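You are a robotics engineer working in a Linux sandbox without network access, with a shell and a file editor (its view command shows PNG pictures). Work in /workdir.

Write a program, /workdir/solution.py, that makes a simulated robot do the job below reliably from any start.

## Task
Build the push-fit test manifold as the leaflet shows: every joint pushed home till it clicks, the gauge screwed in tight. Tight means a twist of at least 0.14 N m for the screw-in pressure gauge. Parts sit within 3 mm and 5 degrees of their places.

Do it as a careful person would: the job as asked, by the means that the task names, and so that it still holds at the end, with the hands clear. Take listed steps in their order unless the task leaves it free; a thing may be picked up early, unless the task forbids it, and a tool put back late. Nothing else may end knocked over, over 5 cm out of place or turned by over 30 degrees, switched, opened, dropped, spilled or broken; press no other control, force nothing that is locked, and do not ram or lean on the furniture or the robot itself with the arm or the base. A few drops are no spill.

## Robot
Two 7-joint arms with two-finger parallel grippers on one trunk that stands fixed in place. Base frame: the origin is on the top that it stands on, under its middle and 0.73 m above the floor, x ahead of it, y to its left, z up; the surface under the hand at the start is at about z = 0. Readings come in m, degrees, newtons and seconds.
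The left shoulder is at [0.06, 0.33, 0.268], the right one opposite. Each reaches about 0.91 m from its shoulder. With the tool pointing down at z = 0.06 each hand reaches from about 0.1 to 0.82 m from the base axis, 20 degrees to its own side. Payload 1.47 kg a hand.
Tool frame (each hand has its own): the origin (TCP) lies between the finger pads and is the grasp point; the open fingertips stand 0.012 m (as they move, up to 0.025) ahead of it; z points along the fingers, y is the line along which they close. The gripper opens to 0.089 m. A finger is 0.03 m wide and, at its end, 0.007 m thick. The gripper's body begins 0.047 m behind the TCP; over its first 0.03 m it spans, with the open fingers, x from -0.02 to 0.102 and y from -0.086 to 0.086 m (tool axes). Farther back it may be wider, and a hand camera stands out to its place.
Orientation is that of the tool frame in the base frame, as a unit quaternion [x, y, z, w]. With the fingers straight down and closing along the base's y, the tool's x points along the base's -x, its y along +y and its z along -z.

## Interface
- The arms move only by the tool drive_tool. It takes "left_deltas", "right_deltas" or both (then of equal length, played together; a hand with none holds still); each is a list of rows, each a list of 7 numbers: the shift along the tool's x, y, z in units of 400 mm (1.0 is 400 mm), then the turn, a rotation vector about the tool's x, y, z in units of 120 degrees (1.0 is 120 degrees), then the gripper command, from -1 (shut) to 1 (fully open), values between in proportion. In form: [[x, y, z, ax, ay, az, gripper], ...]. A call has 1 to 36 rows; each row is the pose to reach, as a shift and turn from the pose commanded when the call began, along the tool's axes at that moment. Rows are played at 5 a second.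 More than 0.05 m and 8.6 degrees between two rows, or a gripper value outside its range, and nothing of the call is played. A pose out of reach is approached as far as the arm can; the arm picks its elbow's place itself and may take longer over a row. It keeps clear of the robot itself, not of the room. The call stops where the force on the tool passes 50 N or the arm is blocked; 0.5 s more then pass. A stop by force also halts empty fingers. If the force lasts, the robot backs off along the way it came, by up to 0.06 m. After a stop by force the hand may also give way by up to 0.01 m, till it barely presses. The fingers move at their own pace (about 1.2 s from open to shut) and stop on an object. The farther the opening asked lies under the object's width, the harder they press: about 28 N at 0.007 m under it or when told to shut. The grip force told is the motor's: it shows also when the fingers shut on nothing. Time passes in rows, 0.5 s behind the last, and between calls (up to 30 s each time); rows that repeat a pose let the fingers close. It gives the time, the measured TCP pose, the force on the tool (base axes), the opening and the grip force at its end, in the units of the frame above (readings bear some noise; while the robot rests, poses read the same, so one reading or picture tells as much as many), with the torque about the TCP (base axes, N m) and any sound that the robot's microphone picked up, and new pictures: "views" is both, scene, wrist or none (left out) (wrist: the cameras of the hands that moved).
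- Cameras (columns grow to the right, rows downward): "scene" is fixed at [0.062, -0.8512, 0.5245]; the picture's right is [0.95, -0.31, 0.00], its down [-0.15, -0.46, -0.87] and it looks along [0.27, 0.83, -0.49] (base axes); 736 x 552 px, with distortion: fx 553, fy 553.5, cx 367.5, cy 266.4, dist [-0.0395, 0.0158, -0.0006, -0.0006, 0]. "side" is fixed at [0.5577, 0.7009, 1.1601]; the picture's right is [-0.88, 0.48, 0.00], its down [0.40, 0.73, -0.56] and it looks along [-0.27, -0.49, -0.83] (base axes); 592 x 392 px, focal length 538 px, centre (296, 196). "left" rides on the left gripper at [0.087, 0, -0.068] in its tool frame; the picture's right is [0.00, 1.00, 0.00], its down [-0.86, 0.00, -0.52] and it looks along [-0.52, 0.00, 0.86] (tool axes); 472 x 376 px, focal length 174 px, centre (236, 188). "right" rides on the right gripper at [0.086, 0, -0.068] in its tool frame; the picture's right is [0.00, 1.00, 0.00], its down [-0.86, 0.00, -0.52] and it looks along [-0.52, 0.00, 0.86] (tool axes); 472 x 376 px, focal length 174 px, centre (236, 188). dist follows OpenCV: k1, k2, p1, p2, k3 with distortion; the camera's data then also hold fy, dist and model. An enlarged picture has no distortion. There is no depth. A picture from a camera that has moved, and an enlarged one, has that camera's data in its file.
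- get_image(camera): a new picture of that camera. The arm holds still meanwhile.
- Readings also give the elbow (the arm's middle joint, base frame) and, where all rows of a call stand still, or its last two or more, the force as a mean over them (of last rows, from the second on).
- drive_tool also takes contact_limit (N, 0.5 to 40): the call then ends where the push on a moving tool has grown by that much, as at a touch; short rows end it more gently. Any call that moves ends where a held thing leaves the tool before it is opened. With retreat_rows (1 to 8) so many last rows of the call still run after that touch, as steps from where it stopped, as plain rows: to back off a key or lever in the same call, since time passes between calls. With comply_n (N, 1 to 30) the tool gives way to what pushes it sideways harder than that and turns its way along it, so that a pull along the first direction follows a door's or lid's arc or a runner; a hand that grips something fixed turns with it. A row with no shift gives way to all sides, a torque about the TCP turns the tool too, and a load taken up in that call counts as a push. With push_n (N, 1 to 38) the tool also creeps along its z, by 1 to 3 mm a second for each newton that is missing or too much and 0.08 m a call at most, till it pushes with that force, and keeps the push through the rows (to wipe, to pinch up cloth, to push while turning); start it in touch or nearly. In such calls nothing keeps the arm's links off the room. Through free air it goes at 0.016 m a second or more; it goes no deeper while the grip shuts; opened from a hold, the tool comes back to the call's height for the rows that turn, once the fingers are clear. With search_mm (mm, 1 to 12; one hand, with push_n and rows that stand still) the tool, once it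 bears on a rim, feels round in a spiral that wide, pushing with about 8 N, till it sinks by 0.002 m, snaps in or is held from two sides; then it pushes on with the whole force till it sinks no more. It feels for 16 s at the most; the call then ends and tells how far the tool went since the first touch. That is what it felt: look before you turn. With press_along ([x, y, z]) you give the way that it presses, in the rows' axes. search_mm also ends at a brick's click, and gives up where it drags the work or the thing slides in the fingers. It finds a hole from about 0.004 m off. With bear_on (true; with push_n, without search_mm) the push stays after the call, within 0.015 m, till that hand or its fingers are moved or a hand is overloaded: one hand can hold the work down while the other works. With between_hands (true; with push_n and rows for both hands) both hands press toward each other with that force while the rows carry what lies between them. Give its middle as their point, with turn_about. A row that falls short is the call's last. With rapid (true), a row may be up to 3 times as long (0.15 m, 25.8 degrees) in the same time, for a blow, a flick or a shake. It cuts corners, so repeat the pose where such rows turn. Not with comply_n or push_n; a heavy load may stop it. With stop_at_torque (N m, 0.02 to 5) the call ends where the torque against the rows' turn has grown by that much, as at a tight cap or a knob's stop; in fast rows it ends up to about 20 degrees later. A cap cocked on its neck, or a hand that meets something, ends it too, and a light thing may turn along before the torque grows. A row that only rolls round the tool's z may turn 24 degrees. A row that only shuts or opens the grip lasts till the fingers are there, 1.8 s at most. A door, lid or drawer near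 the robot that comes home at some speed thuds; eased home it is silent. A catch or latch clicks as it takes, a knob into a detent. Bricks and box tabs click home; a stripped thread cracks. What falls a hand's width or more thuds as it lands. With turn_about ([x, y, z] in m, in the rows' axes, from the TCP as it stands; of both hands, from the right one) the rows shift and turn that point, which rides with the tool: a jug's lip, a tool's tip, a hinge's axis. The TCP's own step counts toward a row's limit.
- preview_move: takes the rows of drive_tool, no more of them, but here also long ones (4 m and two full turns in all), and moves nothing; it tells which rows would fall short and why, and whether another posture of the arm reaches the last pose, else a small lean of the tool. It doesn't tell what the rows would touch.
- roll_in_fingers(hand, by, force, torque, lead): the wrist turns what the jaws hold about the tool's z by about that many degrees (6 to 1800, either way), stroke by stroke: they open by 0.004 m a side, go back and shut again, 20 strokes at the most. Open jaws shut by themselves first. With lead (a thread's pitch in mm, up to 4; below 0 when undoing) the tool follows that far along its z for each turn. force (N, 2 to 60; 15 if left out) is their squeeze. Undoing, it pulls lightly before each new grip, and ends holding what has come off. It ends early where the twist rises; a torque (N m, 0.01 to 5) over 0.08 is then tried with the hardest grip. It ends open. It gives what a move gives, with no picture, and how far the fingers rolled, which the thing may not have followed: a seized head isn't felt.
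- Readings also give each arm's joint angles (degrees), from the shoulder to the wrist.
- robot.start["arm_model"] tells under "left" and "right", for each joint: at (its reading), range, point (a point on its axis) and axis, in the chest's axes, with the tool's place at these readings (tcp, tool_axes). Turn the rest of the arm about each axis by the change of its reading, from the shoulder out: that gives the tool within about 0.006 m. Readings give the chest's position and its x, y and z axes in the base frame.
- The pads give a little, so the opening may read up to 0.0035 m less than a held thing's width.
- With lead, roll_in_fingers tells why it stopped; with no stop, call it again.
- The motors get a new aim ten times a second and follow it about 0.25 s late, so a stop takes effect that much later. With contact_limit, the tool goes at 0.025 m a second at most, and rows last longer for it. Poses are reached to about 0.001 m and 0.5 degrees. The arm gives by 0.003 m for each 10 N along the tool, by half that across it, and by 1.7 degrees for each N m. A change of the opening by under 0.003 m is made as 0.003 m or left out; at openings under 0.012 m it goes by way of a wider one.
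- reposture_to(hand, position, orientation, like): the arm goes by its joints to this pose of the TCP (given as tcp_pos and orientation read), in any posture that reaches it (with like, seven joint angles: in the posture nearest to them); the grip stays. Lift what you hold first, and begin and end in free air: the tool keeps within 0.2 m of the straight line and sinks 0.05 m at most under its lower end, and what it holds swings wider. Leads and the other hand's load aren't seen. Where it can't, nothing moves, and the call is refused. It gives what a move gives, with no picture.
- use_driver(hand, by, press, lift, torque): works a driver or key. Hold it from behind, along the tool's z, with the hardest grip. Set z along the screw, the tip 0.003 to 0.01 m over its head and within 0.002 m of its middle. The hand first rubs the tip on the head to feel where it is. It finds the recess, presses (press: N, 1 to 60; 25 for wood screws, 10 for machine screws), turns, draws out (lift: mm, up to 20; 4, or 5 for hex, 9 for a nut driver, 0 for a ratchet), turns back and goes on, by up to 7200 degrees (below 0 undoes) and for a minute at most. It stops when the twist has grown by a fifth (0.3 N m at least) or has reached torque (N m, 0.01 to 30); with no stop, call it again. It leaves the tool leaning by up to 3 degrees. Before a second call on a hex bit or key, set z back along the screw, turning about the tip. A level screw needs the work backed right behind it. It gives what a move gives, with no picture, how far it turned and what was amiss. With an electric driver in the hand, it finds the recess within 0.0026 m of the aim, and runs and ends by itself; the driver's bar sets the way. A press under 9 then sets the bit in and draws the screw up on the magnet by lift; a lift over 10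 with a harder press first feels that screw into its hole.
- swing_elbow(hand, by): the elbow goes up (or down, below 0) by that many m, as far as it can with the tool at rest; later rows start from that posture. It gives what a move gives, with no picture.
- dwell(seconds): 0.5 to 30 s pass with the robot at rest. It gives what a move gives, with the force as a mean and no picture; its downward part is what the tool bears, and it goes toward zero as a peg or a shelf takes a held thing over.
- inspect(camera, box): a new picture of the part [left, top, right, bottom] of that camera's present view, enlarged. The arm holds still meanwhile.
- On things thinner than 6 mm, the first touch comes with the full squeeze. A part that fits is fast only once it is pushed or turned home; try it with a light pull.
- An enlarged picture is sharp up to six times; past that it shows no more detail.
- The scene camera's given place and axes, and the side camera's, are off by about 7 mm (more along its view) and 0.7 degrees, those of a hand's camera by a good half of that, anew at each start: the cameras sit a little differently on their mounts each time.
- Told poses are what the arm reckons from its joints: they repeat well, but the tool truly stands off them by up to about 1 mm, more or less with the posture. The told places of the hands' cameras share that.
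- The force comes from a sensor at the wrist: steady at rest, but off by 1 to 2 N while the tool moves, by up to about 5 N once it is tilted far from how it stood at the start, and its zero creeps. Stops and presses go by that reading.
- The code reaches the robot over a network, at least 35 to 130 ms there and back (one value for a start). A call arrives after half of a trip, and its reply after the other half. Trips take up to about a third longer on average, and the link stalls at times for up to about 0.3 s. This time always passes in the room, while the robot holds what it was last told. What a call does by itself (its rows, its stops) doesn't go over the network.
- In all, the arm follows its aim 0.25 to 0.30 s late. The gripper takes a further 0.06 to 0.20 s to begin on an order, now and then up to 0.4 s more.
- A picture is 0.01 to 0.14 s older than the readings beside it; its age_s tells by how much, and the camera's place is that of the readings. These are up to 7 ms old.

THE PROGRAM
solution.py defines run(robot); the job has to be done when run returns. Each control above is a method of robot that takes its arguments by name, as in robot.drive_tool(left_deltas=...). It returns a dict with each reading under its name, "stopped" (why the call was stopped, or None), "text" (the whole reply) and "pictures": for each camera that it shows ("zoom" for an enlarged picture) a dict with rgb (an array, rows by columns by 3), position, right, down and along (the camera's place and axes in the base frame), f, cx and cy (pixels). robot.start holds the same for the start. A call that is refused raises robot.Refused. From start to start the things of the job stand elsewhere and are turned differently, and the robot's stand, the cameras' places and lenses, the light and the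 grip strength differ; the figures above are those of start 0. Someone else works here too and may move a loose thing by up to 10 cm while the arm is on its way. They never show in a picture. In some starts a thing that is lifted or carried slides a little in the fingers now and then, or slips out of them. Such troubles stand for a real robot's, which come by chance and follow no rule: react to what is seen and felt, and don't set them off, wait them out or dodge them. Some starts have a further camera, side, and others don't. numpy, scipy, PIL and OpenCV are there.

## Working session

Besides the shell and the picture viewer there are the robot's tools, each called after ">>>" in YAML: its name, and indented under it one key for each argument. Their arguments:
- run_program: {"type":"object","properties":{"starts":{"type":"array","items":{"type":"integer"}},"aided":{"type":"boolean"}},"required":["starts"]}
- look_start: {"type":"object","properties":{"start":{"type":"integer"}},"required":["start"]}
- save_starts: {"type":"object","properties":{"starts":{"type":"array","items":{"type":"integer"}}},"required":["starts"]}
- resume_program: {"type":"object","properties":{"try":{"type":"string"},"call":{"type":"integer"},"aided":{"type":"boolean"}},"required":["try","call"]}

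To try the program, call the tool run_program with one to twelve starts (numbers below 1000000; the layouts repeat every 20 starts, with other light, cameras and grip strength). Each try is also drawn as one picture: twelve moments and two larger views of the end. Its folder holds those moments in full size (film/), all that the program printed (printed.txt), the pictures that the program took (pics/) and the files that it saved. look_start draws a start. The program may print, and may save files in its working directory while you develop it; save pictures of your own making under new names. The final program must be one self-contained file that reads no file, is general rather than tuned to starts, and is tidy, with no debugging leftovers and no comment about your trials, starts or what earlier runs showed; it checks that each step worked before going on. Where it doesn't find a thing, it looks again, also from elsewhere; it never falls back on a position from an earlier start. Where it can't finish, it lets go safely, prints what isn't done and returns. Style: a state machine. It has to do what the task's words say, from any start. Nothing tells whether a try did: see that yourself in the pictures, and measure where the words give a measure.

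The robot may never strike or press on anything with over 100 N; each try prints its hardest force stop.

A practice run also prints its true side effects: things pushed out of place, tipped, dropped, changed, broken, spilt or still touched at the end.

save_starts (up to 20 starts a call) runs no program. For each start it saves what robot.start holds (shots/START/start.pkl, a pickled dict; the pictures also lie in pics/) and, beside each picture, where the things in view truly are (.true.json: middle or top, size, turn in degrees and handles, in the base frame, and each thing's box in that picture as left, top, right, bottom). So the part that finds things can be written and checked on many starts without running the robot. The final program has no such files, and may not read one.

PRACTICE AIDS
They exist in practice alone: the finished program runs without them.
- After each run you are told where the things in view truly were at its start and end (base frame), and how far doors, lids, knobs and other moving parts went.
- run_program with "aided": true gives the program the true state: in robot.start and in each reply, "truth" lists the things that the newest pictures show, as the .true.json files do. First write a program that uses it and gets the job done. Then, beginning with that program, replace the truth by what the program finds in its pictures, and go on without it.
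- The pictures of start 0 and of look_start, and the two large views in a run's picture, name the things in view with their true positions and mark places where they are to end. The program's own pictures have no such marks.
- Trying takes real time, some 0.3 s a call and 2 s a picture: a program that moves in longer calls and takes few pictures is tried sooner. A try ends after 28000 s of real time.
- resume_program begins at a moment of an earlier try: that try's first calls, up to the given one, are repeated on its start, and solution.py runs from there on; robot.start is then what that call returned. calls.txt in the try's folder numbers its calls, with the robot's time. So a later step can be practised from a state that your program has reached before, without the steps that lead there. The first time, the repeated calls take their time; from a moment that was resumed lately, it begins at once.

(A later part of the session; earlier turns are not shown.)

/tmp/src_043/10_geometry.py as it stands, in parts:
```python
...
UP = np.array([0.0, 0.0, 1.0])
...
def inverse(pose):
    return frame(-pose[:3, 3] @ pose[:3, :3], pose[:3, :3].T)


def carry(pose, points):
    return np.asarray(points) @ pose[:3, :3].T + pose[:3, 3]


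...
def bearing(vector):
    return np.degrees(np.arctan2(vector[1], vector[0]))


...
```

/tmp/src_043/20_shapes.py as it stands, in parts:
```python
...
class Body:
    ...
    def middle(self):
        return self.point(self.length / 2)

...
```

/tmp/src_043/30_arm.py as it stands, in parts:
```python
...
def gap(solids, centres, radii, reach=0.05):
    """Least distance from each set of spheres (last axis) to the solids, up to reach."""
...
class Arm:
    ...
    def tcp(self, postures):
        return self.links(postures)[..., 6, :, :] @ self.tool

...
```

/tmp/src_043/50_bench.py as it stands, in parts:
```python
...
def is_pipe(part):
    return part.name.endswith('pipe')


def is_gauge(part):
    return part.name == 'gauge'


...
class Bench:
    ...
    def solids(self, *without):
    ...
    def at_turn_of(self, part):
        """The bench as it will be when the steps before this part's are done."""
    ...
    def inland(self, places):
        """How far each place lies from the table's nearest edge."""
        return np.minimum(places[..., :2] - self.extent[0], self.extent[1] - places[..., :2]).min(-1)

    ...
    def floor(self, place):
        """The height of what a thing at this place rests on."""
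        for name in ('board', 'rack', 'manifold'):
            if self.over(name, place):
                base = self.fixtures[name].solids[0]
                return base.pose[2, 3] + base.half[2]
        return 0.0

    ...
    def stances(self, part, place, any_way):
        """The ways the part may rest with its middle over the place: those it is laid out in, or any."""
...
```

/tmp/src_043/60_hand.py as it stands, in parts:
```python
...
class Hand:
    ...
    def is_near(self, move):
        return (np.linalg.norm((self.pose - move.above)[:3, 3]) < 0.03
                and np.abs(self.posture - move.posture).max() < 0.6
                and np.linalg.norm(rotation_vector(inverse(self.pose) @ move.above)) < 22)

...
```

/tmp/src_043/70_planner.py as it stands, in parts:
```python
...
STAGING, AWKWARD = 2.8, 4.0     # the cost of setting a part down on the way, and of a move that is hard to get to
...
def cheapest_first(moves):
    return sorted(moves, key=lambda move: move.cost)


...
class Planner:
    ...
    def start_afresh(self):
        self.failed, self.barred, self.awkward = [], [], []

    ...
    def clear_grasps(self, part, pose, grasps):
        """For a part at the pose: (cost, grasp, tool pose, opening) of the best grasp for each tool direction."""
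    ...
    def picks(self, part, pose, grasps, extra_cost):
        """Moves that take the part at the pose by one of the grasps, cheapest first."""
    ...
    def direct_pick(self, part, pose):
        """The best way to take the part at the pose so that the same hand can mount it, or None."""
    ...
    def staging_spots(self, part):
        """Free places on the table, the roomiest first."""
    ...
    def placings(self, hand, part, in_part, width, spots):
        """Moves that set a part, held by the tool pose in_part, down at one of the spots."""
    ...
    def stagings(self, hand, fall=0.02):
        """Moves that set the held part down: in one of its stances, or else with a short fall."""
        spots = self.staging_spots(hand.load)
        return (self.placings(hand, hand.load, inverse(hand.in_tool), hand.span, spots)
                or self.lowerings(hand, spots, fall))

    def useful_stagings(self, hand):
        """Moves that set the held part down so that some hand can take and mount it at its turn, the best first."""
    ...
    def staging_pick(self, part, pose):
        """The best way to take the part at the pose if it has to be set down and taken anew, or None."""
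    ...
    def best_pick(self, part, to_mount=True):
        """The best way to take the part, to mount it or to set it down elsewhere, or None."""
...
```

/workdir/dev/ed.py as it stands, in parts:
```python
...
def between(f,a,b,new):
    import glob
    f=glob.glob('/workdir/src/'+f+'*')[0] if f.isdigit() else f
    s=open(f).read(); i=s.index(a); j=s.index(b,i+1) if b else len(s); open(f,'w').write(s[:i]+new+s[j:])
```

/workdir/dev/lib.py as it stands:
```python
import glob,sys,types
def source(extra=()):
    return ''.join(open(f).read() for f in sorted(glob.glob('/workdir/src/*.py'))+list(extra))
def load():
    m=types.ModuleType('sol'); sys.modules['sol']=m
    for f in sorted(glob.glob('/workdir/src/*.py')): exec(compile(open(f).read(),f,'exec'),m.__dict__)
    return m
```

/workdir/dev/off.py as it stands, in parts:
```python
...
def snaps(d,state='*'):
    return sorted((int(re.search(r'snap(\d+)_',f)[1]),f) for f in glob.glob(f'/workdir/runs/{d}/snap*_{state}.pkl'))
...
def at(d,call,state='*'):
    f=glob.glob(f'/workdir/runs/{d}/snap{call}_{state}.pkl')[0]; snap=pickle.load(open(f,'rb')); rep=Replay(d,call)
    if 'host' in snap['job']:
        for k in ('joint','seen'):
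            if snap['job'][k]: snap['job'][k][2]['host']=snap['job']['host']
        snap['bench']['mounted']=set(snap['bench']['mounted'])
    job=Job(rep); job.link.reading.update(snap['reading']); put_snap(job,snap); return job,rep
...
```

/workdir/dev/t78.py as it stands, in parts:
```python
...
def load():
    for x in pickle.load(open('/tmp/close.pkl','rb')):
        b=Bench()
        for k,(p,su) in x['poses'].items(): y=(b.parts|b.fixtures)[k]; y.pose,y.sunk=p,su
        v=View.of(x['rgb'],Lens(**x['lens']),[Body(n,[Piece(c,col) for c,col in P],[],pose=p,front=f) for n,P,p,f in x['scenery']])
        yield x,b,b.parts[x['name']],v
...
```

```bash
cd /workdir && python dev/fm.py 4 044_start290:63,65,69,71,73,77,78,80,82,84,87 && cat src/70_planner.py
```

```text
# ---------------------------------------------------------------------------
# Planning: how to hold a part, with which hand, and from which side to mount it
# ---------------------------------------------------------------------------

LIFT = 0.10         # how long the way out from a part is
HOVER = 0.015       # the gap between a held part and its joint while they are lined up
DRAW_BACK = 0.05    # how far the fingers draw back from a mounted part
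STAGING, AWKWARD = 2.8, 4.0     # the cost of setting a part down on the way, and of a move that is hard to get to


@dataclass(eq=False)
class Grasp:
    pose: np.ndarray    # the tool in the part's frame, before any roll about the part's axis
    width: float
    pitch: float        # the tool's pitch when the part stands upright; None if it holds the part's two ends
    cost: float
    aside: float = 0.0  # how far the pads' middle stands off the axis when one pad lies on the lever


@dataclass
class Move:
    """A hand's way to a goal: by its joints to a posture above, and from there straight down."""
    hand: Hand
    goal: np.ndarray
    above: np.ndarray
    posture: np.ndarray
    cost: float
    opening: float = 0.0
    grasp: Grasp = None
    then: 'Move' = None     # for a pick: the mounting or setting down that can follow it
    staging: bool = False   # for a pick: the part has to be set down and taken anew

    def is_like(self, others):
        return any(other.hand is self.hand and np.abs(self.posture - other.posture).max() < 0.5 for other in others)

    def follow(self, part, planned):
        """Goes along with the part from its planned pose to its present one. Gives how far, in metres and degrees."""
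        change = (part.pose if has_lever(part) else rolled_like(part.pose, planned)) @ inverse(planned)
        self.goal, self.above = change @ self.goal, way_out(change @ self.goal, LIFT)
        return np.linalg.norm(carry(change, part.middle()) - part.middle()), np.linalg.norm(rotation_vector(change))


def cheapest_first(moves):
    return sorted(moves, key=lambda move: move.cost)


def grasps_of(part):
    """Ways to lay the pads on the part. The bite is how far a pad reaches past the part's axis."""
    grasps, steps = [], np.arange(-50, 50, 0.5)
    for (first, last, radius, aside), pitch in itertools.product(part.grips, range(-180, 180, 15)):
        tip, upright = fingertip(2 * radius * MM) / MM, tool_pose((0, 0, 0), 0, pitch)
        axis, side = upright[2, :3], upright[0, :3] * (1 if upright[0, 2] >= 0 else -1)
        farthest = max(np.dot(side, (x, 0, z)) for x in (-15, 15) for z in (tip, tip - 37))
        for bite in sorted({min(15, part.radius / MM - 1.8), min(15, max(5.7, part.radius / MM - 5)), 15, 20}):
            line = side * (farthest - bite) + np.outer(steps, axis)
            chord = line[(np.abs(line[:, 0]) <= 15) & (line[:, 2] <= tip) & (line[:, 2] >= tip - 37)]
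            half = len(chord) / 4
            for height in np.arange(first - 10, last + 14.1, max(2.0, (last - first) / 15)) if half else ():
                low, high = max(height - half, first), min(height + half, last)
                if high - low >= 9:
                    origin = chord.mean(0) - height * axis
                    cost = 0.4 * (1 - min(high - low, 20) / 20) + 0.006 * (low + high) / 2 + 0.015 * abs(bite - 15)
                    cost += 0.003 * abs(height - (low + high) / 2)
                    grasps.append(Grasp(upright @ shift(*-origin * MM), 2 * radius * MM, pitch, cost, aside * MM))
    if part.length < 0.076 and not is_gauge(part):
        across = shift(z=part.length / 2) @ turn('y', -90) @ turn('z', 90) @ shift(z=-fingertip(part.length))
        for bite, off in itertools.product((part.radius - 0.002, part.radius / 2, 0.002), np.arange(-12, 13, 4) * MM):
            grasps.append(Grasp(across @ shift(x=off, z=bite), part.length, None, 1.0 - 10 * bite + 40 * abs(off)))
    return grasps


def downward(tools):
    """Which tool poses suit work on the table: fingers well down, and closing nearly level."""
    return (tools[..., 2, 2] < -0.55) & (np.abs(tools[..., 2, 1]) < 0.38)


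def rolls_of(pose):
    """Rolls about a part's axis; for a lying part, one of them turns its x straight up."""
    first = bearing(pose[2, :2]) if abs(pose[2, 2]) < 0.9 else -bearing(pose[:2, 0]) * np.sign(pose[2, 2])
    return np.array([turn('z', first + roll) for roll in range(0, 360, 15)])


def nearby(solids, place, distance):
    return [solid for solid in solids if gap([solid], place[None], 0.0, distance) < distance]


def eye_point(target, azimuth, slant, distance):
    return target + distance * (turn('z', azimuth) @ turn('y', slant))[:3, 2]


def in_sight(solids, eyes, points, beyond, margin):
    """For each eye, whether its line to the point is clear, from so far beyond the point on."""
    lengths = np.linalg.norm(eyes - points, axis=1)
    steps = np.geomspace(beyond + 0.02, lengths + 0.02, 40).T - 0.02
    lines = np.reshape(points, (-1, 1, 3)) + steps[..., None] * unit(eyes - points)[:, None]
    return gap(solids, lines, margin, 0.005) > 0


class Planner:
    def __init__(self, bench, hands):
        self.bench, self.hands = bench, hands
        self.grasps = {name: grasps_of(part) for name, part in bench.parts.items()}
        self.random = np.random.default_rng(1)
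        self.failed, self.barred = [], []       # moves that have failed once, and those not to be tried again
        self.awkward = []                       # moves with no easy way to them

    def note_failure(self, move):
        (self.barred if move.is_like(self.failed) else self.failed).append(move)

    def start_afresh(self):
        self.failed, self.barred, self.awkward = [], [], []

    def obstacles(self, hand, *without):
        """The other arm counts where it rests, or, if it holds a part, with room to mount it and draw back."""
        other = hand.other
        solids = self.bench.solids(*without)
        if other.load is None:
            return solids + other.solids(other.rest)
        seated = lifted(other.pose, -HOVER - 0.025)
        postures, _ = other.arm.solve(np.array([seated, seated @ shift(z=-DRAW_BACK)]), np.array([other.posture] * 2))
        return solids + [solid for posture in (other.posture, *postures) for solid in other.solids(posture)]

    def reach(self, hand, goals, costs, lift, opening, load=None, without=(), margin=0.0, draw_back=0.0):
        """The feasible moves to the goals, cheapest first. The load's spheres count only above the goal."""
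        if not len(goals):
            return []
        arm, solids, gripper = hand.arm, self.obstacles(hand, *without), gripper_spheres(opening)
        postures, index = arm.postures_for(goals)
        stations = [(goals, gripper)] + [(goals @ shift(z=-draw_back), gripper)] * (draw_back > 0)
        loaded = gripper if load is None else np.vstack([gripper, load])
        heights = (RISE, (RISE + lift) / 2, lift) if lift >= RISE else (lift,) if lift else ()
        stations += [(way_out(goals, height), loaded) for height in heights]
        strain, room = np.zeros(len(index)), np.ones(len(index))
        for poses, spheres in stations:
            if not len(index):
                return []
            before, (postures, arrived) = postures, arm.solve(poses[index], postures, 4)
            clearance = arm.clearance(postures, solids, spheres)
            keep = arrived & arm.comfortable(postures) & (clearance > margin)
            keep &= np.abs(postures - before).max(1) < 0.45
            strain, room = np.maximum(strain, arm.strain(postures))[keep], np.minimum(room, clearance)[keep]
            postures, index, clearance = postures[keep], index[keep], clearance[keep]
        total = np.asarray(costs)[index] + strain + 15 * np.maximum(0, 0.02 - clearance)
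        total += 0.06 * np.abs(postures - hand.posture).max(1) + 30 * np.maximum(0, 0.008 - room) * (load is not None)
        moves = [Move(hand, goals[k], way_out(goals[k], lift), posture, cost, opening, k)
                 for k, posture, cost in zip(index, postures, total)]
        for move in moves:
            move.cost += AWKWARD * move.is_like(self.awkward)
        return cheapest_first(move for move in moves if not move.is_like(self.barred))

    def is_easy(self, pick, part):
        """Whether ways to the pick and on from it are found without much trying. Notes a move that has none."""
        hand, held = pick.hand, load_spheres(part, inverse(pick.goal) @ part.pose)
        for start, move, spheres, without in (
                (hand.rest, pick, gripper_spheres(pick.opening), ()),
                (pick.posture, pick.then, np.vstack([gripper_spheres(pick.grasp.width), held]), (part,))):
            finder = Wayfinder(hand.arm, np.array([start, move.posture]), self.obstacles(hand, *without), spheres, 0.02)
            if not move.is_like(self.awkward) and finder.find(self.random, 50, True) is None:
                self.awkward.append(move)
                return False
        return True

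    def perch(self, hand, x, ys):
        """A move to high above the table on the hand's own side, at the first of the distances ys that will do."""
        outward = np.sign(hand.arm.shoulder[1])
        goals = np.array([tool_pose((x, outward * y, height), outward * yaw, 14)
                          for y in ys for height in (0.43, 0.47) for yaw in (15, 30, 45)])
        moves = self.reach(hand, goals, 0.1 * np.arange(len(goals)), 0, FULL_OPENING, margin=0.01)
        if not moves:
            raise NoWay(f'no place for the {hand.side} hand to wait')
        return moves[0]

    def mountings(self, hand, part, in_part, width):
        """Moves that bring a part, held by the tool pose in_part, over its joint and down into it."""
        joint, opening, turns = self.bench.joint(part), min(width + 0.012, FULL_OPENING), np.arange(-180, 180, 15)
        tools = np.array([joint.place(-joint.depth, joint.heading + angle) @ in_part for angle in turns])
        solids, free = nearby(self.bench.solids(part), joint.mouth, 0.35), np.ones(len(tools), bool)
        for gripper in (gripper_spheres(width), gripper_spheres(opening)):
            free &= gap(solids, place_spheres(tools, gripper), gripper[:, 3]) > 0.002
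        costs = has_lever(part) * (0.5 * (turns != 0) + np.abs(turns) / 200)
        return self.reach(hand, tools[free], costs[free], joint.depth + HOVER, opening,
                          load_spheres(part, inverse(in_part)), (part,), 0.001, DRAW_BACK)

    def pressings(self, part):
        """Moves that bring shut fingers down on the top of a part that stands in its joint."""
        goals = np.array([tool_pose(part.point(part.length + fingertip(0)), yaw) for yaw in range(0, 360, 15)])
        moves = [move for hand in self.hands
                 for move in self.reach(hand, goals, np.zeros(len(goals)), 0.06, 0.0, without=(part,), margin=0.004)]
        return cheapest_first(moves)

    def turning_picks(self, part, angle):
        """Moves that take a mounted part and leave room to turn it about its axis by the angle."""
        grasps = [grasp for grasp in self.grasps[part.name] if grasp.pitch is not None and not grasp.aside
                  and abs(grasp.pitch) <= (45 if has_lever(part) else 0)]
        moves = []
        for move in self.picks(part, part.pose, grasps, lambda grasp, _: abs(grasp.pitch) / 100)[:150]:
            arm, in_part, postures = move.hand.arm, inverse(part.pose) @ move.goal, move.posture[None]
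            arc = [part.pose @ turn('z', step) @ in_part for step in np.linspace(0, angle, 2 + int(abs(angle) / 8))]
            solids, gripper = self.obstacles(move.hand, part), gripper_spheres(move.opening)
            for pose in [way_out(move.goal, RISE)] + arc + [way_out(arc[-1], height) for height in (RISE, LIFT)]:
                postures, arrived = arm.solve(pose[None], postures, 5)
                if not (arrived & arm.comfortable(postures) & (arm.clearance(postures, solids, gripper) > 0.004)).all():
                    break
            else:
                moves.append(move)
            if len(moves) == 3:
                break
        return moves

    def clear_grasps(self, part, pose, grasps):
        """For a part at the pose: (cost, grasp, tool pose, opening) of the best grasp for each tool direction."""
        rolls = rolls_of(pose)
        asides = np.array([grasp.aside for grasp in grasps])[:, None]
        tools = pose @ rolls[None] @ np.array([grasp.pose for grasp in grasps])[:, None]
        tools[..., :3, 3] += asides[..., None] * pose[:3, 0]
        which, roll = np.nonzero(downward(tools) & ((asides == 0) | (np.abs(tools[..., :3, 1] @ pose[:3, 0]) > 0.88)))
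        tools, middle = tools[which, roll], carry(pose, [0, 0, part.length / 2])
        widths = np.array([grasp.width for grasp in grasps])[which]
        own = [solid.moved(pose) for solid in part.solids]
        columns = [solid for hand in self.hands for solid in hand.arm.berth]
        table, *others = self.bench.solids(part) + columns
        others = nearby(others, middle, 0.3)
        costs, openings = np.full(len(tools), np.inf), np.zeros(len(tools))
        for width in np.unique(widths):
            closed = gripper_spheres(width + 0.002)
            alive = np.flatnonzero(widths == width)
            centres = place_spheres(tools[alive], closed)
            alive = alive[(gap(own, centres, closed[:, 3]) > 0) & (gap([table], centres, closed[:, 3]) > 0.001)]
            centres = place_spheres(tools[alive], closed)
            alive = alive[gap(others, centres, closed[:, 3]) > 0.0005]
            for spare, penalty in ((0.010, 0.0), (0.006, 0.15), (0.0035, 0.4), (0.002, 0.9)):
                opening = min(width + 2 * spare, FULL_OPENING)
                gripper = gripper_spheres(opening)
                clearance = np.minimum.reduce([gap(others + own, place_spheres(lifted(tools[alive], height), gripper),
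                                                   gripper[:, 3]) + 0.1 * height for height in (0, 0.012, 0.03)])
                cost = np.where(clearance > 0.0008, penalty + np.maximum(0, 0.004 - clearance) * 150, np.inf)
                better = cost < costs[alive]
                costs[alive[better]], openings[alive[better]] = cost[better], opening
                alive = alive[costs[alive] > 0.15]
        costs += np.array([grasp.cost for grasp in grasps])[which] + 2.0 * np.abs(tools[:, 2, 1])
        wide = gripper_spheres(FULL_OPENING)    # the robot keeps clear of itself as if its fingers stood wide open
        costs += 150 * (0.01 - gap(nearby(columns, middle, 0.3), place_spheres(tools, wide), wide[:, 3], 0.01))
        best = {}
        for k in np.argsort(costs)[:np.isfinite(costs).sum()]:
            grasp = grasps[which[k]]
            best.setdefault((grasp.pitch, grasp.aside, roll[k]), (costs[k], grasp, tools[k], openings[k]))
        return list(best.values())

    def picks(self, part, pose, grasps, extra_cost):
        """Moves that take the part at the pose by one of the grasps, cheapest first."""
        choices = self.clear_grasps(part, pose, grasps) if grasps else []
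        moves = []
        for hand, opening in itertools.product(self.hands, {choice[3] for choice in choices}):
            some = [choice for choice in choices if choice[3] == opening]
            costs = [cost + extra_cost(grasp, tool) for cost, grasp, tool, _ in some]
            goals = np.array([tool for _, _, tool, _ in some])
            for move in self.reach(hand, goals, costs, LIFT, opening, without=(part,)):
                move.grasp = some[move.grasp][1]
                move.cost -= 0.35 * hand.is_near(move)
                moves.append(move)
        return cheapest_first(moves)

    def direct_pick(self, part, pose):
        """The best way to take the part at the pose so that the same hand can mount it, or None."""
        joint, limit = self.bench.joint(part), 0 if is_gauge(part) else 90
        homes = np.array([joint.place(-joint.depth, joint.heading + angle) for angle in range(0, 360, 45)])
        grasps = [grasp for grasp in self.grasps[part.name] if grasp.pitch is not None and abs(grasp.pitch) <= limit]
        tools = np.array([homes @ grasp.pose for grasp in grasps])
        solids, roomy = nearby(self.bench.solids(part), joint.mouth, 0.12), np.zeros(len(grasps), bool)
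        for width in {grasp.width for grasp in grasps}:
            some, closed = np.array([grasp.width == width for grasp in grasps]), gripper_spheres(width)
            roomy[some] = (gap(solids, place_spheres(tools[some], closed), closed[:, 3]) > 0.004).any(1)
        standing = abs(pose[2, 2]) > 0.7

        def tilt_cost(grasp, _):
            return abs(grasp.pitch) / 40 if standing else min(abs(grasp.pitch + 50) / 120, 0.4)

        picks, mountings = [], {}
        for move in self.picks(part, pose, list(itertools.compress(grasps, roomy)), tilt_cost):
            if any(pick.cost < move.cost for pick in picks) or len(mountings) > 24:
                break
            in_part = inverse(pose) @ move.goal if has_lever(part) else move.grasp.pose
            key = move.hand, in_part.round(3).tobytes()
            if key not in mountings:
                mountings[key] = self.mountings(move.hand, part, in_part, move.grasp.width)[:1]
            picks += [replace(move, cost=move.cost + then.cost, then=then) for then in mountings[key]]
        return min(picks, key=lambda pick: pick.cost, default=None)

    def edge_cost(self, places):
        """Near the table's edge a part may roll off, or against the wall."""
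        return 8 * np.maximum(0, 0.22 - self.bench.inland(places))

    def staging_spots(self, part):
        """Free places on the table, the roomiest first."""
        solids = self.bench.solids(part)[1:] + [solid for hand in self.hands for solid in hand.arm.column]
        places = np.array([(x, y, 0.003) for x in np.arange(0.12, 0.6, 0.02) for y in np.arange(-0.56, 0.57, 0.02)])
        places = places[self.bench.inland(places) > 0.1]
        room = gap(solids, places[:, None], 0.0, 0.11)
        reach = np.min([np.abs(np.linalg.norm((places - hand.arm.shoulder)[:, :2], axis=1) - 0.4)
                        for hand in self.hands], axis=0)
        spots = []
        for k in np.argsort(0.15 * reach + 0.05 * self.edge_cost(places) - room):
            if room[k] > 0.05 and all(np.linalg.norm(places[k] - other) > 0.15 for other in spots):
                spots.append(places[k])
        return spots[:5]

    def placings(self, hand, part, in_part, width, spots):
        """Moves that set a part, held by the tool pose in_part, down at one of the spots."""
        stances = [stance for place in spots for stance in self.bench.staged_stances(part, place)]
        levered, opening = has_lever(part), min(width + 0.016, FULL_OPENING)
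        poses = np.reshape([stance @ roll for stance in stances for roll in rolls_of(stance)], (-1, 4, 4))
        tools, gripper = poses @ in_part, gripper_spheres(opening)
        keep = downward(tools) & (np.abs(tools[:, 2, 1]) < 0.13) & ((poses[:, 2, 0] > -0.3) | (not levered))
        poses, tools = poses[keep], tools[keep]
        keep = gap(self.bench.solids(part), place_spheres(tools, gripper), gripper[:, 3]) > -0.001
        poses, tools = poses[keep], tools[keep]
        costs = 1 + tools[:, 2, 2] + levered * np.abs(poses[:, 2, 0]) + 0.5 * (poses[:, 2, 2] < 0.7)
        costs += self.edge_cost(poses[:, :3, 3])
        return self.reach(hand, tools, costs, LIFT, opening, load_spheres(part, inverse(in_part)), (part,), -0.001)

    def lowerings(self, hand, spots, fall):
        """Moves that bring the held part down however it sits in the fingers; let go, it falls so far at most."""
        part, opening = hand.load, min(hand.span + 0.016, FULL_OPENING)
        load = load_spheres(part, hand.in_tool)
        spheres = np.vstack([gripper_spheres(opening), gripper_spheres(hand.span), load])
        tools = np.reshape([tool_pose(place, yaw, pitch) for place in spots
                            for yaw in range(0, 360, 45) for pitch in range(-54, 55, 6)], (-1, 4, 4))
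        tools[:, 2, 3] -= (place_spheres(tools, spheres)[..., 2] - spheres[:, 3]).min(1)
        falls = (tools @ hand.in_tool @ shift(z=part.length / 2))[:, 2, 3] - part.radius
        keep = falls < min(fall, falls.min(initial=1) + 0.005)
        return self.reach(hand, tools[keep], 100 * falls[keep], LIFT, opening, load, (part,), -0.001)

    def stagings(self, hand, fall=0.02):
        """Moves that set the held part down: in one of its stances, or else with a short fall."""
        spots = self.staging_spots(hand.load)
        return (self.placings(hand, hand.load, inverse(hand.in_tool), hand.span, spots)
                or self.lowerings(hand, spots, fall))

    def useful_stagings(self, hand):
        """Moves that set the held part down so that some hand can take and mount it at its turn, the best first."""
        tried, useful, moves = [], [], self.stagings(hand)
        for move in moves:
            pose = move.goal @ hand.in_tool
            if any(np.linalg.norm((pose - other)[:3, 3]) < 0.07 and pose[:3, 2] @ other[:3, 2] > 0.8
                   for other in tried):
                continue
            tried.append(pose)
            with self.bench.at_turn_of(hand.load):
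                follow_up = self.direct_pick(hand.load, pose)
                if follow_up is None and is_gauge(hand.load):
                    follow_up = self.staging_pick(hand.load, pose)
            if follow_up is not None:
                useful.append(replace(move, cost=move.cost + follow_up.cost - 0.35 * hand.is_near(move)))
            if sum(each.cost < AWKWARD for each in useful) > 2 or len(tried) > 14:
                break
        return cheapest_first(useful) or moves

    def staging_pick(self, part, pose):
        """The best way to take the part at the pose if it has to be set down and taken anew, or None."""
        def tilt_cost(grasp, tool):     # the gauge has to come nearer to standing each time
            return 1 + tool[2, 2] + (abs(grasp.pitch) / 40 if is_gauge(part) else 0)

        spots, tried = self.staging_spots(part), set()
        for move in self.picks(part, pose, self.grasps[part.name], tilt_cost):
            if (move.hand, move.grasp) not in tried and len(tried) < 80:
                tried.add((move.hand, move.grasp))
                for then in self.placings(move.hand, part, inverse(pose) @ move.goal, move.grasp.width, spots):
                    return replace(move, cost=move.cost + STAGING, then=then, staging=True)
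        return None

    def best_pick(self, part, to_mount=True):
        """The best way to take the part, to mount it or to set it down elsewhere, or None."""
        for _ in range(6):
            picks = [self.direct_pick(part, part.pose)] if to_mount else [None]
            if picks[0] is None or picks[0].cost > STAGING + 0.3:
                picks.append(self.staging_pick(part, part.pose))
            pick = min(filter(None, picks), key=lambda pick: pick.cost, default=None)
            if pick is None or self.is_easy(pick, part):
                break
        return pick

    def gets_shut_in(self, part):
        """Whether the part will be hard to take at its turn, when the parts before it stand on the manifold."""
        self.awkward.clear()
        with self.bench.at_turn_of(part):
            pick = self.best_pick(part)
        shut_in = pick is None or bool(self.awkward) or pick.cost > STAGING + 0.3
        self.awkward.clear()
        return shut_in

    def aimings(self, hand, target, eyes, costs):
        """Moves that bring the hand's camera to one of the eyes, facing the target."""
        goals, totals = [], []
        for eye, cost in zip(eyes, costs):
            azimuth, slant = bearing(eye - target), np.degrees(np.arccos(unit(eye - target)[2]))
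            for yaw, pitch, more in ((180, 19 - slant, 0), (180, 38 - slant, 0.15), (0, 15 + slant, 0.15)):
                goals.append(tool_pose(eye, azimuth + yaw, pitch) @ shift(*-CAMERA_IN_TOOL[:3, 3]))
                totals.append(cost + more)
        return self.reach(hand, np.array(goals), totals, 0, max(hand.opening, 0.04), margin=0.018)

    def viewpoints(self, hand, target, distance, azimuths, slants):
        """Moves that give a clear view of the target; the first azimuths and slants are preferred."""
        eyes = np.array([eye_point(target, azimuth, slant, distance + more)
                         for azimuth in azimuths for slant in slants for more in (0, 0.08)])
        costs = np.array([0.02 * i + 0.1 * j + more
                          for i in range(len(azimuths)) for j in range(len(slants)) for more in (0, 0.4)])
        costs += 2 * ~in_sight(self.obstacles(hand) + hand.arm.column, eyes, target, 0.05, 0.012)
        return self.aimings(hand, target, eyes, costs)

    def side_views(self, holder, joint):
        """Moves that let the free hand watch the held part and its joint from across the holder's line of sight."""
        part, watcher = holder.load, holder.other
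        grid = np.array(list(itertools.product(range(0, 360, 12), (80, 68, 56, 46), (0.24, 0.33, 0.44))))
        eyes = np.array([eye_point(joint.mouth, *row) for row in grid])
        across = unit(np.cross(UP, eyes - joint.mouth))
        fingers = [solid.moved(holder.pose) for side in (-1, 1) for solid in finger_solids(side, holder.width)]
        solids = self.bench.solids(part, joint.host)[1:] + holder.solids(spare=0)[:-3] + watcher.arm.column + fingers
        radius, seen = min(part.radius, 0.012) - 0.002, {}
        for height, side in itertools.product((-HOVER - 0.004, 0.002, 0.012, part.length - 0.003), (-1, 1)):
            points = joint.mouth + (HOVER + height) * UP + side * (radius if height > 0 else 0.007) * across
            seen.setdefault(height, []).append(in_sight(solids, eyes, points, 0.002, 0.0))
        mouth, end, nut, top = (np.mean(sides, 0) for sides in seen.values())
        crosswise = np.abs(across @ np.cross(UP, holder.pose[:3, 1]))
        worth = crosswise * mouth * (0.35 * np.sqrt(end) + 0.35 * np.sqrt(nut) + 0.3 * top)
        middle = joint.mouth + (HOVER + 0.015) * UP
        backdrops = middle + (middle - eyes) * middle[2] / (eyes - middle)[:, 2:].clip(0.01)
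        pale = self.bench.fixtures['leaflet'].placed_solids() + holder.arm.column
        plain = in_sight(pale, backdrops, middle, 0.03, 0.0)
        plain &= [self.bench.on_table(place) for place in backdrops]    # white parts show best against the table
        costs = 3 * (1 - worth) + 1.5 * grid[:, 2] + 0.005 * (80 - grid[:, 1])
        costs += (0.1 if is_pipe(part) else 0.45) * ~plain
        return self.aimings(watcher, joint.mouth + HOVER * UP, eyes[worth > 0.15], costs[worth > 0.15])
```

View /workdir/view/a.png

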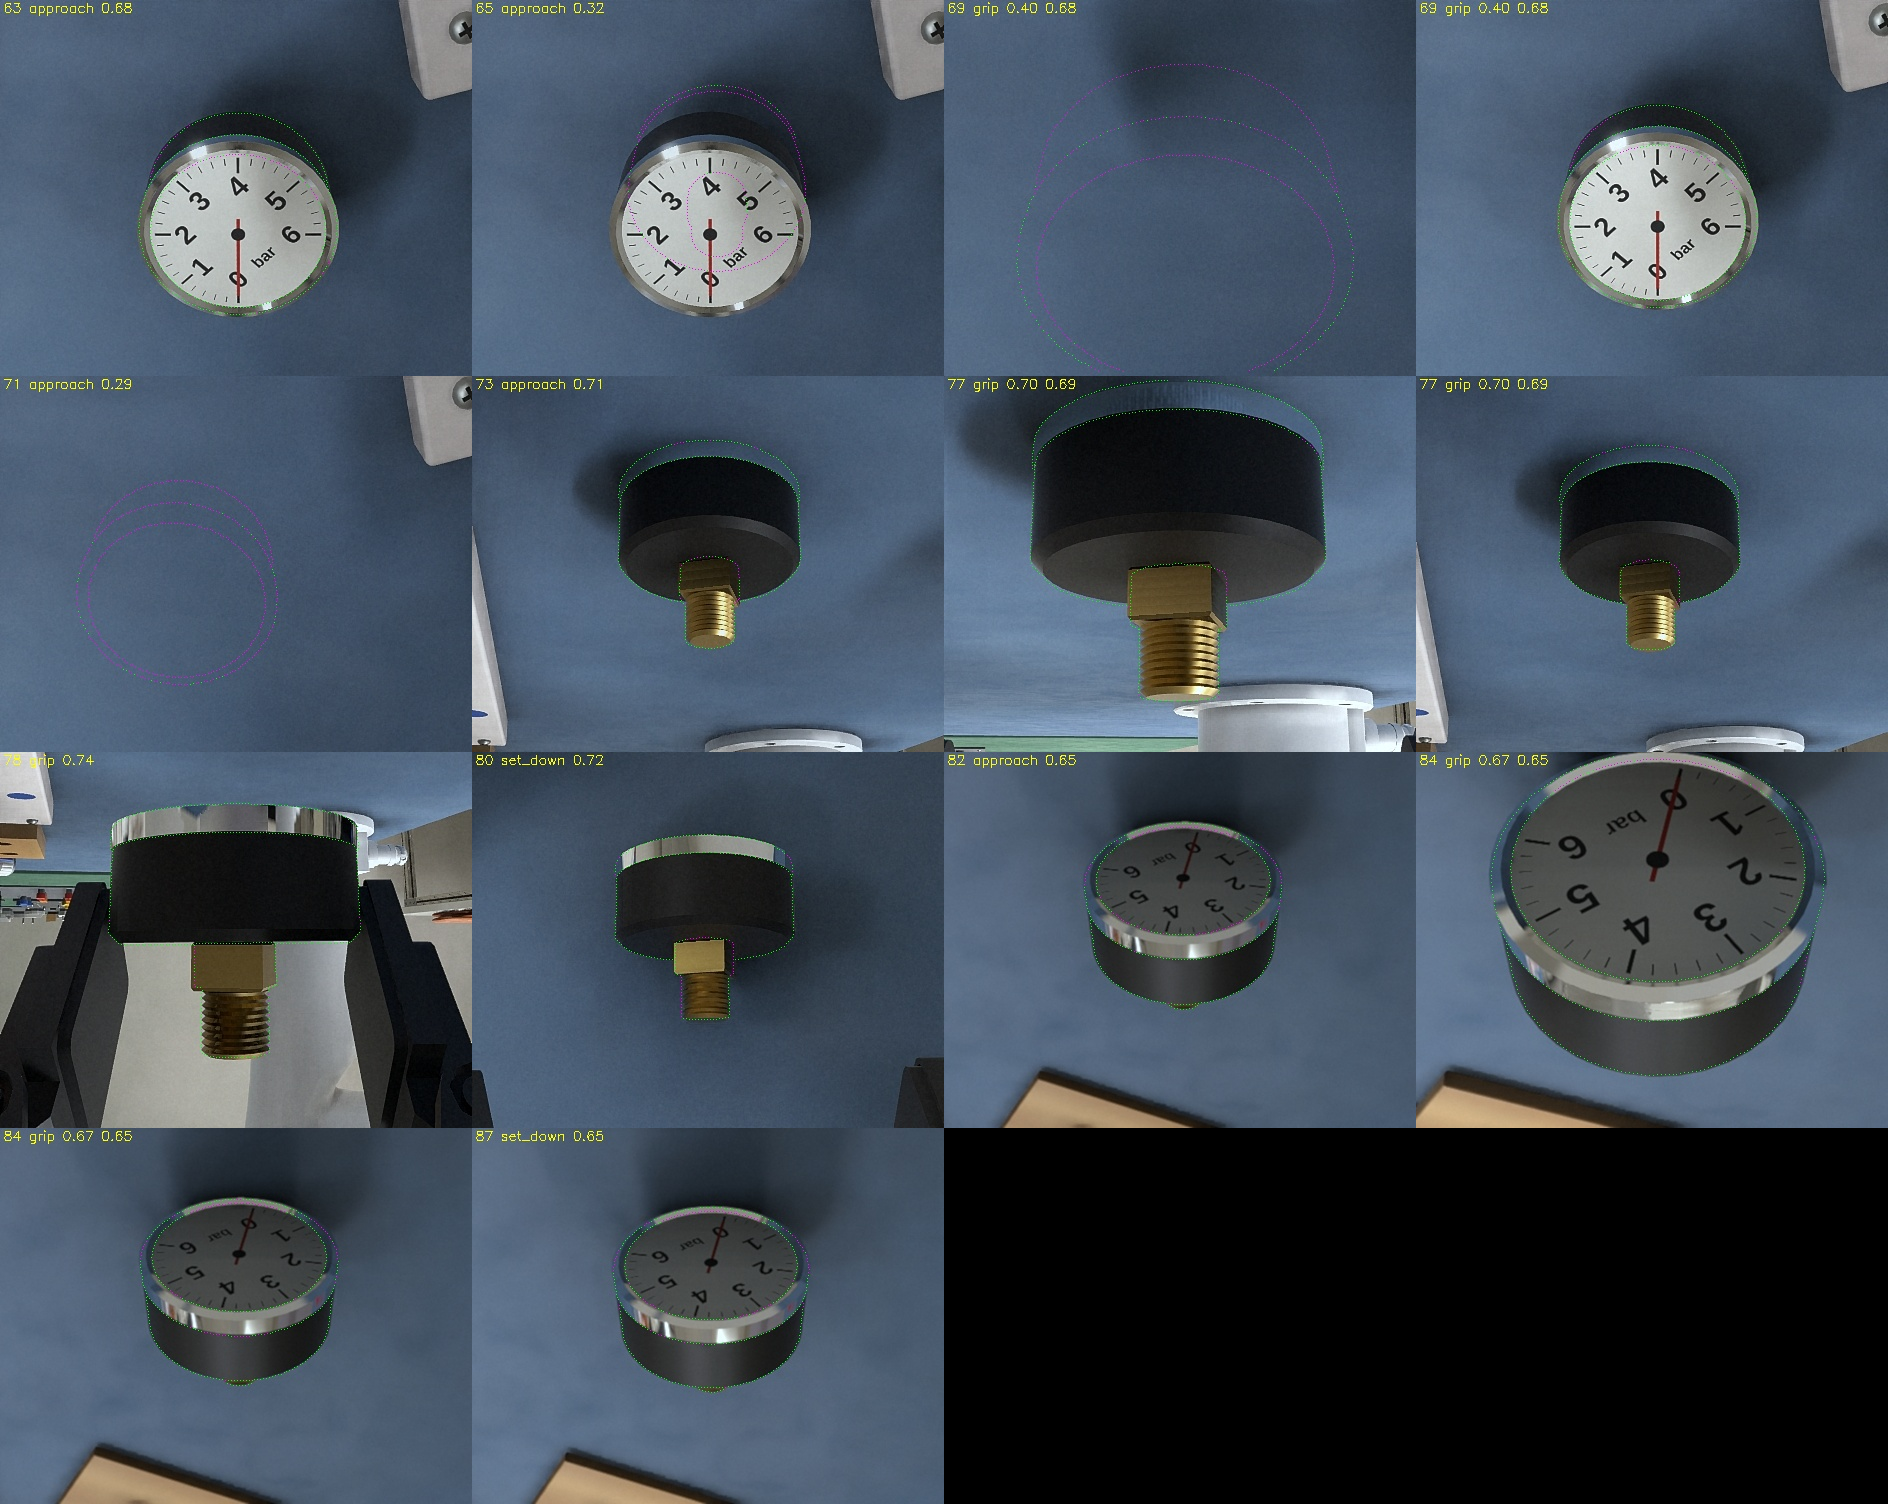

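```bash
cd /workdir/dev && cat > t94.py <<'EOF'
from off import *
job,rep=at('044_start290',289,'set_down')
P=job.planner; hand=job.hand; part=job.part
print('spots',np.round(P.staging_spots(part),2).tolist())
moves=P.stagings(hand); print(len(moves))
tried=[]
for move in moves:
    pose=move.goal@hand.in_tool
    if any(np.linalg.norm((pose - other)[:3, 3]) < 0.07 and pose[:3, 2] @ other[:3, 2] > 0.8 for other in tried): continue
    tried.append(pose)
    t=time.process_time()
    with job.bench.at_turn_of(part):
        g=[x for x in P.grasps['gauge'] if abs(x.pitch)<=45]
        cg=P.clear_grasps(part,pose,g)
        pk=P.picks(part,pose,g,lambda g,t:1+t[2,2]+abs(g.pitch)/40)
        sp=P.staging_pick(part,pose)
    print('%.2f'%move.cost,np.round(pose[:3,3],2),'head %.0f'%bearing(pose[:3,2]),'clear',len(cg),[(c[1].pitch,round(c[0],2)) for c in cg][:3],'picks',[(m.hand.side[0],m.grasp.pitch,round(m.cost,2)) for m in pk[:2]],'sp',sp and (sp.grasp.pitch,round(sp.cost,2)),'%.1fs'%(time.process_time()-t))
    if len(tried)>30: break
EOF
python t94.py
```

```text
spots [[0.16, -0.1, 0.0], [0.16, 0.1, 0.0], [0.54, -0.36, 0.0], [0.18, 0.52, 0.0], [0.54, -0.12, 0.0]]
25
0.97 [ 0.52 -0.13  0.02] head 30 clear 4 [(45, np.float64(0.19)), (-45, np.float64(0.19)), (-45, np.float64(0.71))] picks [] sp (75, np.float64(5.14)) 0.5s
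1.06 [ 0.18 -0.1   0.02] head 180 clear 4 [(45, np.float64(0.19)), (-45, np.float64(0.19)), (-45, np.float64(0.71))] picks [] sp (-90, np.float64(5.5)) 0.7s
1.21 [ 0.54 -0.34  0.02] head -90 clear 6 [(45, np.float64(0.19)), (-45, np.float64(0.19)), (-45, np.float64(0.71))] picks [] sp (60, np.float64(4.94)) 0.5s
1.22 [ 0.17 -0.12  0.02] head 120 clear 2 [(-45, np.float64(0.71)), (45, np.float64(1.39))] picks [] sp (-90, np.float64(5.48)) 0.7s
1.23 [ 0.52 -0.11  0.02] head -30 clear 6 [(45, np.float64(0.19)), (-45, np.float64(0.19)), (-45, np.float64(0.71))] picks [] sp (75, np.float64(5.18)) 0.6s
1.23 [ 0.52 -0.35  0.02] head -30 clear 6 [(45, np.float64(0.19)), (-45, np.float64(0.19)), (-45, np.float64(0.71))] picks [] sp (75, np.float64(5.04)) 0.5s
1.30 [0.2  0.52 0.02] head 180 clear 6 [(45, np.float64(0.19)), (-45, np.float64(0.19)), (-45, np.float64(0.71))] picks [('l', 45, np.float64(3.32)), ('l', -45, np.float64(3.36))] sp (45, np.float64(6.12)) 0.8s
1.46 [ 0.17 -0.08  0.02] head -120 clear 4 [(-45, np.float64(0.56)), (-45, np.float64(0.77)), (45, np.float64(0.77))] picks [] sp (-90, np.float64(5.55)) 0.7s
1.51 [0.17 0.08 0.02] head 120 clear 4 [(-45, np.float64(0.6)), (-45, np.float64(0.77)), (45, np.float64(0.77))] picks [] sp (-120, np.float64(6.24)) 0.7s
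1.94 [0.16 0.53 0.02] head -30 clear 3 [(-45, np.float64(0.19)), (-45, np.float64(0.71)), (-45, np.float64(0.71))] picks [('l', -45, np.float64(2.41)), ('l', -45, np.float64(2.47))] sp (-45, np.float64(5.21)) 0.7s
```

```bash
cd /workdir && python - <<'EOF'
import sys; sys.path.insert(0,'dev')
from ed import *
between('70','    def useful_stagings(self, hand):','    def best_pick(','''    def useful_stagings(self, hand):
        """Moves that set the held part down so that some hand can take and mount it at its turn, the best first.
        A gauge that cannot be set upright is laid so that the next grip can stand it up."""
        part, tried, useful, moves = hand.load, [], [], self.stagings(hand)
        for move in moves:
            pose = move.goal @ hand.in_tool
            if any(np.linalg.norm((pose - other)[:3, 3]) < 0.07 and pose[:3, 2] @ other[:3, 2] > 0.8
                   for other in tried):
                continue
            tried.append(pose)
            with self.bench.at_turn_of(part):
                follow_up = self.direct_pick(part, pose)
                if follow_up is None and is_gauge(part):
                    follow_up = self.staging_pick(part, pose, 45)
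            if follow_up is not None:
                useful.append(replace(move, cost=move.cost + follow_up.cost - 0.35 * hand.is_near(move)))
            if sum(each.cost < AWKWARD for each in useful) > 2 or len(tried) > (14 if useful else 40):
                break
        return cheapest_first(useful) or moves

    def staging_pick(self, part, pose, most_pitch=180):
        """The best way to take the part at the pose if it has to be set down and taken anew, or None."""
        def tilt_cost(grasp, tool):     # only a grip within 45 degrees of its axis can stand the gauge up
            return 1 + tool[2, 2] + (abs(grasp.pitch) / 40 + 3 * (abs(grasp.pitch) > 45) if is_gauge(part) else 0)

        grasps = [grasp for grasp in self.grasps[part.name] if abs(grasp.pitch or 0) <= most_pitch]
        spots, tried = self.staging_spots(part), set()
        for move in self.picks(part, pose, grasps, tilt_cost):
            if (move.hand, move.grasp) not in tried and len(tried) < 80:
                tried.add((move.hand, move.grasp))
                for then in self.placings(move.hand, part, inverse(pose) @ move.goal, move.grasp.width, spots):
                    return replace(move, cost=move.cost + STAGING, then=then, staging=True)
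        return None

''')
EOF
sed -n '/def useful_stagings/,/def gets_shut_in/p' src/70_planner.py | tail -22; cat dev/ed.py
```

```text
        grasps = [grasp for grasp in self.grasps[part.name] if abs(grasp.pitch or 0) <= most_pitch]
        spots, tried = self.staging_spots(part), set()
        for move in self.picks(part, pose, grasps, tilt_cost):
            if (move.hand, move.grasp) not in tried and len(tried) < 80:
                tried.add((move.hand, move.grasp))
                for then in self.placings(move.hand, part, inverse(pose) @ move.goal, move.grasp.width, spots):
                    return replace(move, cost=move.cost + STAGING, then=then, staging=True)
        return None

    def best_pick(self, part, to_mount=True):
        """The best way to take the part, to mount it or to set it down elsewhere, or None."""
        for _ in range(6):
            picks = [self.direct_pick(part, part.pose)] if to_mount else [None]
            if picks[0] is None or picks[0].cost > STAGING + 0.3:
                picks.append(self.staging_pick(part, part.pose))
            pick = min(filter(None, picks), key=lambda pick: pick.cost, default=None)
            if pick is None or self.is_easy(pick, part):
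                break
        return pick

    def gets_shut_in(self, part):
def sub(f,a,b,c=1):
    import glob
    f=glob.glob('/workdir/src/'+f+'*')[0] if f.isdigit() else f
    s=open(f).read(); assert a in s,(f,a); assert c==0 or s.count(a)==1,('many',f,a); open(f,'w').write(s.replace(a,b))
def between(f,a,b,new):
    import glob
    f=glob.glob('/workdir/src/'+f+'*')[0] if f.isdigit() else f
    s=open(f).read(); i=s.index(a); j=s.index(b,i+1) if b else len(s); open(f,'w').write(s[:i]+new+s[j:])
```

```bash
cd /workdir/dev && cat > t95.py <<'EOF'
from off import *
import sys
names=sys.argv[1].split(','); seed=int(sys.argv[2]); budget=float(sys.argv[3])
rng=np.random.default_rng(seed)
runs=sorted(x.split('/')[-1] for r in ('044','042','040') for x in glob.glob(f'/workdir/runs/{r}_start*'))
rng.shuffle(runs); t0=time.time()
def setpose(job,hand,posture):
    p=hand.arm.tcp(posture); r=job.link.reading
    r[f'{hand.side}_joint angles']=np.degrees(posture); r[f'{hand.side}_tcp_pos']=p[:3,3]; r[f'{hand.side}_orientation']=Rotation.from_matrix(p[:3,:3]).as_quat()
for d in runs:
    for name in names:
        for call,f in snaps(d,'approach'):
            s=pickle.load(open(f,'rb'))
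            if s['job']['part'][1]==name and not s['job']['early']: break
        else: continue
        job,rep=at(d,call,'approach'); P=job.planner; b=job.bench; part=job.part
        home=part.middle() if part.pose is not None else np.array([.3,-.2,0])
        for trial in range(3):
            P.start_afresh()
            for h in job.hands: setpose(job,h,h.rest); h.load=None
            for _ in range(200):
                place=np.r_[home[:2]+rng.uniform(-.12,.12,2),0]
                st=b.stances(part,place,True)
                ups=[p for p in st if abs(p[2,2])>.7 and (name!='gauge' or p[2,2]<0)]
                pool=ups if (ups and rng.random()<.5 and not is_pipe(part)) else [p for p in st if abs(p[2,2])<.7]
                pose=pool[rng.integers(len(pool))]
                pts=carry(pose,np.outer(np.linspace(0,part.length,5),UP))
                others=b.solids(part)[1:]+[x for h in job.hands for x in h.arm.column]
                if b.inland(place)>.05 and b.floor(place)<.002 and gap(others,pts,part.radius)>0.002: break
            part.pose=pose; part.sunk=0; chain=[]; t=time.process_time(); ok=False
            for k in range(6):
                pick=P.best_pick(part)
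                if pick is None: chain.append('NONE'); break
                chain.append(f'{pick.hand.side[0]}{pick.grasp.pitch}')
                if not pick.staging: ok=True; break
                h=pick.hand; setpose(job,h,pick.posture); setpose(job,h.other,h.other.rest)
                h.load,h.in_tool,h.span=part,inverse(pick.goal)@part.pose,pick.grasp.width
                mv=P.useful_stagings(h)
                if not mv: chain.append('NOPLACE'); h.load=None; break
                part.pose=mv[0].goal@h.in_tool; setpose(job,h,mv[0].posture); h.load=None
            print(d[4:],name,np.round(place[:2],2),'z%.0f'%pose[2,2],'h%.0f'%bearing(pose[:3,2]),' '.join(chain),'' if ok else '<<<<<< FAIL','%.0fs'%(time.process_time()-t),flush=True)
            if time.time()-t0>budget: sys.exit()
EOF
(timeout 570 python t95.py gauge 1 500 > /tmp/g1.txt 2>&1 &) ; timeout 570 python t95.py "gauge fitting,relief valve,shut-off valve,yellow pipe,stop end" 2 500 > /tmp/g2.txt 2>&1; sleep 5; cat /tmp/g1.txt; wc -l /tmp/g2.txt; awk '{print NF}' /tmp/g2.txt | sort | uniq -c; grep "FAIL\|Error" /tmp/g2.txt
```

```text
start247 gauge [ 0.42 -0.33] z-1 h-90 r135 r45 r0  9s
start247 gauge [ 0.44 -0.39] z-1 h-90 r-135 r45 r0  10s
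start247 gauge [ 0.53 -0.37] z-1 h-90 r-135 r45 r0  9s
start287 gauge [ 0.48 -0.37] z-1 h-90 r-135 r45 r0  10s
start287 gauge [ 0.58 -0.31] z-1 h-90 r135 r45 r0  6s
start287 gauge [ 0.49 -0.37] z0 h-160 r-45 r0  2s
start256 gauge [ 0.31 -0.09] z0 h-50 r45 r45 r0  8s
start256 gauge [ 0.37 -0.16] z0 h-80 r45 r0  2s
start256 gauge [ 0.31 -0.15] z0 h-110 l-60 l-45 l0  5s
start281 gauge [0.46 0.07] z-1 h-90 l-135 l45 r0  6s
start281 gauge [0.45 0.08] z0 h-90 l-45 r0  8s
start281 gauge [0.48 0.06] z0 h-160 l-75 l-45 r0  13s
start280 gauge [ 0.43 -0.03] z-1 h-90 r-135 r45 l0  10s
start280 gauge [ 0.49 -0.09] z-1 h-90 l-135 r45 l0  8s
start280 gauge [ 0.54 -0.12] z-1 h-90 l-135 r45 l0  8s
start290 gauge [ 0.14 -0.12] z-1 h-90 l-135 l45 l0  6s
start290 gauge [0.19 0.01] z-1 h-90 l135 l-45 l0  9s
start290 gauge [ 0.25 -0.12] z-1 h-90 r135 r45 r0  8s
start289 gauge [0.56 0.37] z-1 h-90 l135 l-45 r0  9s
start289 gauge [0.67 0.44] z0 h-140 l-45 r0  6s
start289 gauge [0.54 0.42] z0 h130 l45 l0  4s
start278 gauge [ 0.31 -0.05] z-1 h-90 l-135 l45 l0  6s
start278 gauge [0.29 0.05] z0 h100 r-45 r-45 r0  15s
start278 gauge [0.33 0.01] z-1 h-90 l135 l45 l0  8s
start286 gauge [ 0.45 -0.31] z0 h50 r-75 r-45 r0  9s
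start286 gauge [ 0.37 -0.29] z-1 h-90 r135 r45 r0  7s
start286 gauge [ 0.38 -0.2 ] z-1 h-90 r-135 r45 r0  8s
start271 gauge [ 0.39 -0.19] z-1 h-90 r135 r45 r0  7s
start271 gauge [ 0.37 -0.25] z-1 h-90 l-135 l-45 r0  12s
start271 gauge [ 0.38 -0.16] z-1 h-90 r-135 l-45 r0  13s
start248 gauge [ 0.2  -0.37] z-1 h-90 l-135 l45 l0  7s
start248 gauge [ 0.19 -0.37] z-1 h-90 l-135 l45 l0  7s
start248 gauge [ 0.42 -0.34] z-1 h-90 r135 r45 r0  11s
start274 gauge [ 0.09 -0.09] z-1 h-90 l-135 l45 l0  8s
start274 gauge [ 0.02 -0.13] z0 h-160 r-45 l0  9s
start274 gauge [ 0.15 -0.17] z0 h-120 l-105 l45 l0  10s
start268 gauge [ 0.19 -0.34] z0 h40 l-45 l0  10s
start268 gauge [ 0.2  -0.31] z-1 h-90 r-135 r45 l0  18s
start268 gauge [ 0.41 -0.15] z-1 h-90 r-135 r45 l0  16s
start249 gauge [0.64 0.58] z0 h0 l-90 l45 l0  10s
start249 gauge [0.6  0.53] z0 h-110 l-45 r0  7s
start249 gauge [0.63 0.48] z-1 h-90 l-135 l-45 r0  9s
start251 gauge [ 0.37 -0.19] z0 h60 l-90 l45 r0  12s
start251 gauge [ 0.3  -0.13] z-1 h-90 r135 r45 r0  8s
start251 gauge [ 0.33 -0.18] z0 h120 r-60 r-45 r0  13s
start252 gauge [0.36 0.04] z-1 h-90 l-135 l-45 r0  9s
start252 gauge [ 0.32 -0.08] z-1 h-90 l135 l-45 r0  10s
84 /tmp/g2.txt
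     45 10
     23 11
      3 12
     13 9
start286 shut-off valve [0.34 0.12] z-1 h-10 NONE <<<<<< FAIL 7s
start286 stop end [ 0.12 -0.12] z-1 h-90 NONE <<<<<< FAIL 3s
start277 shut-off valve [ 0.22 -0.44] z-1 h-50 NONE <<<<<< FAIL 6s
```

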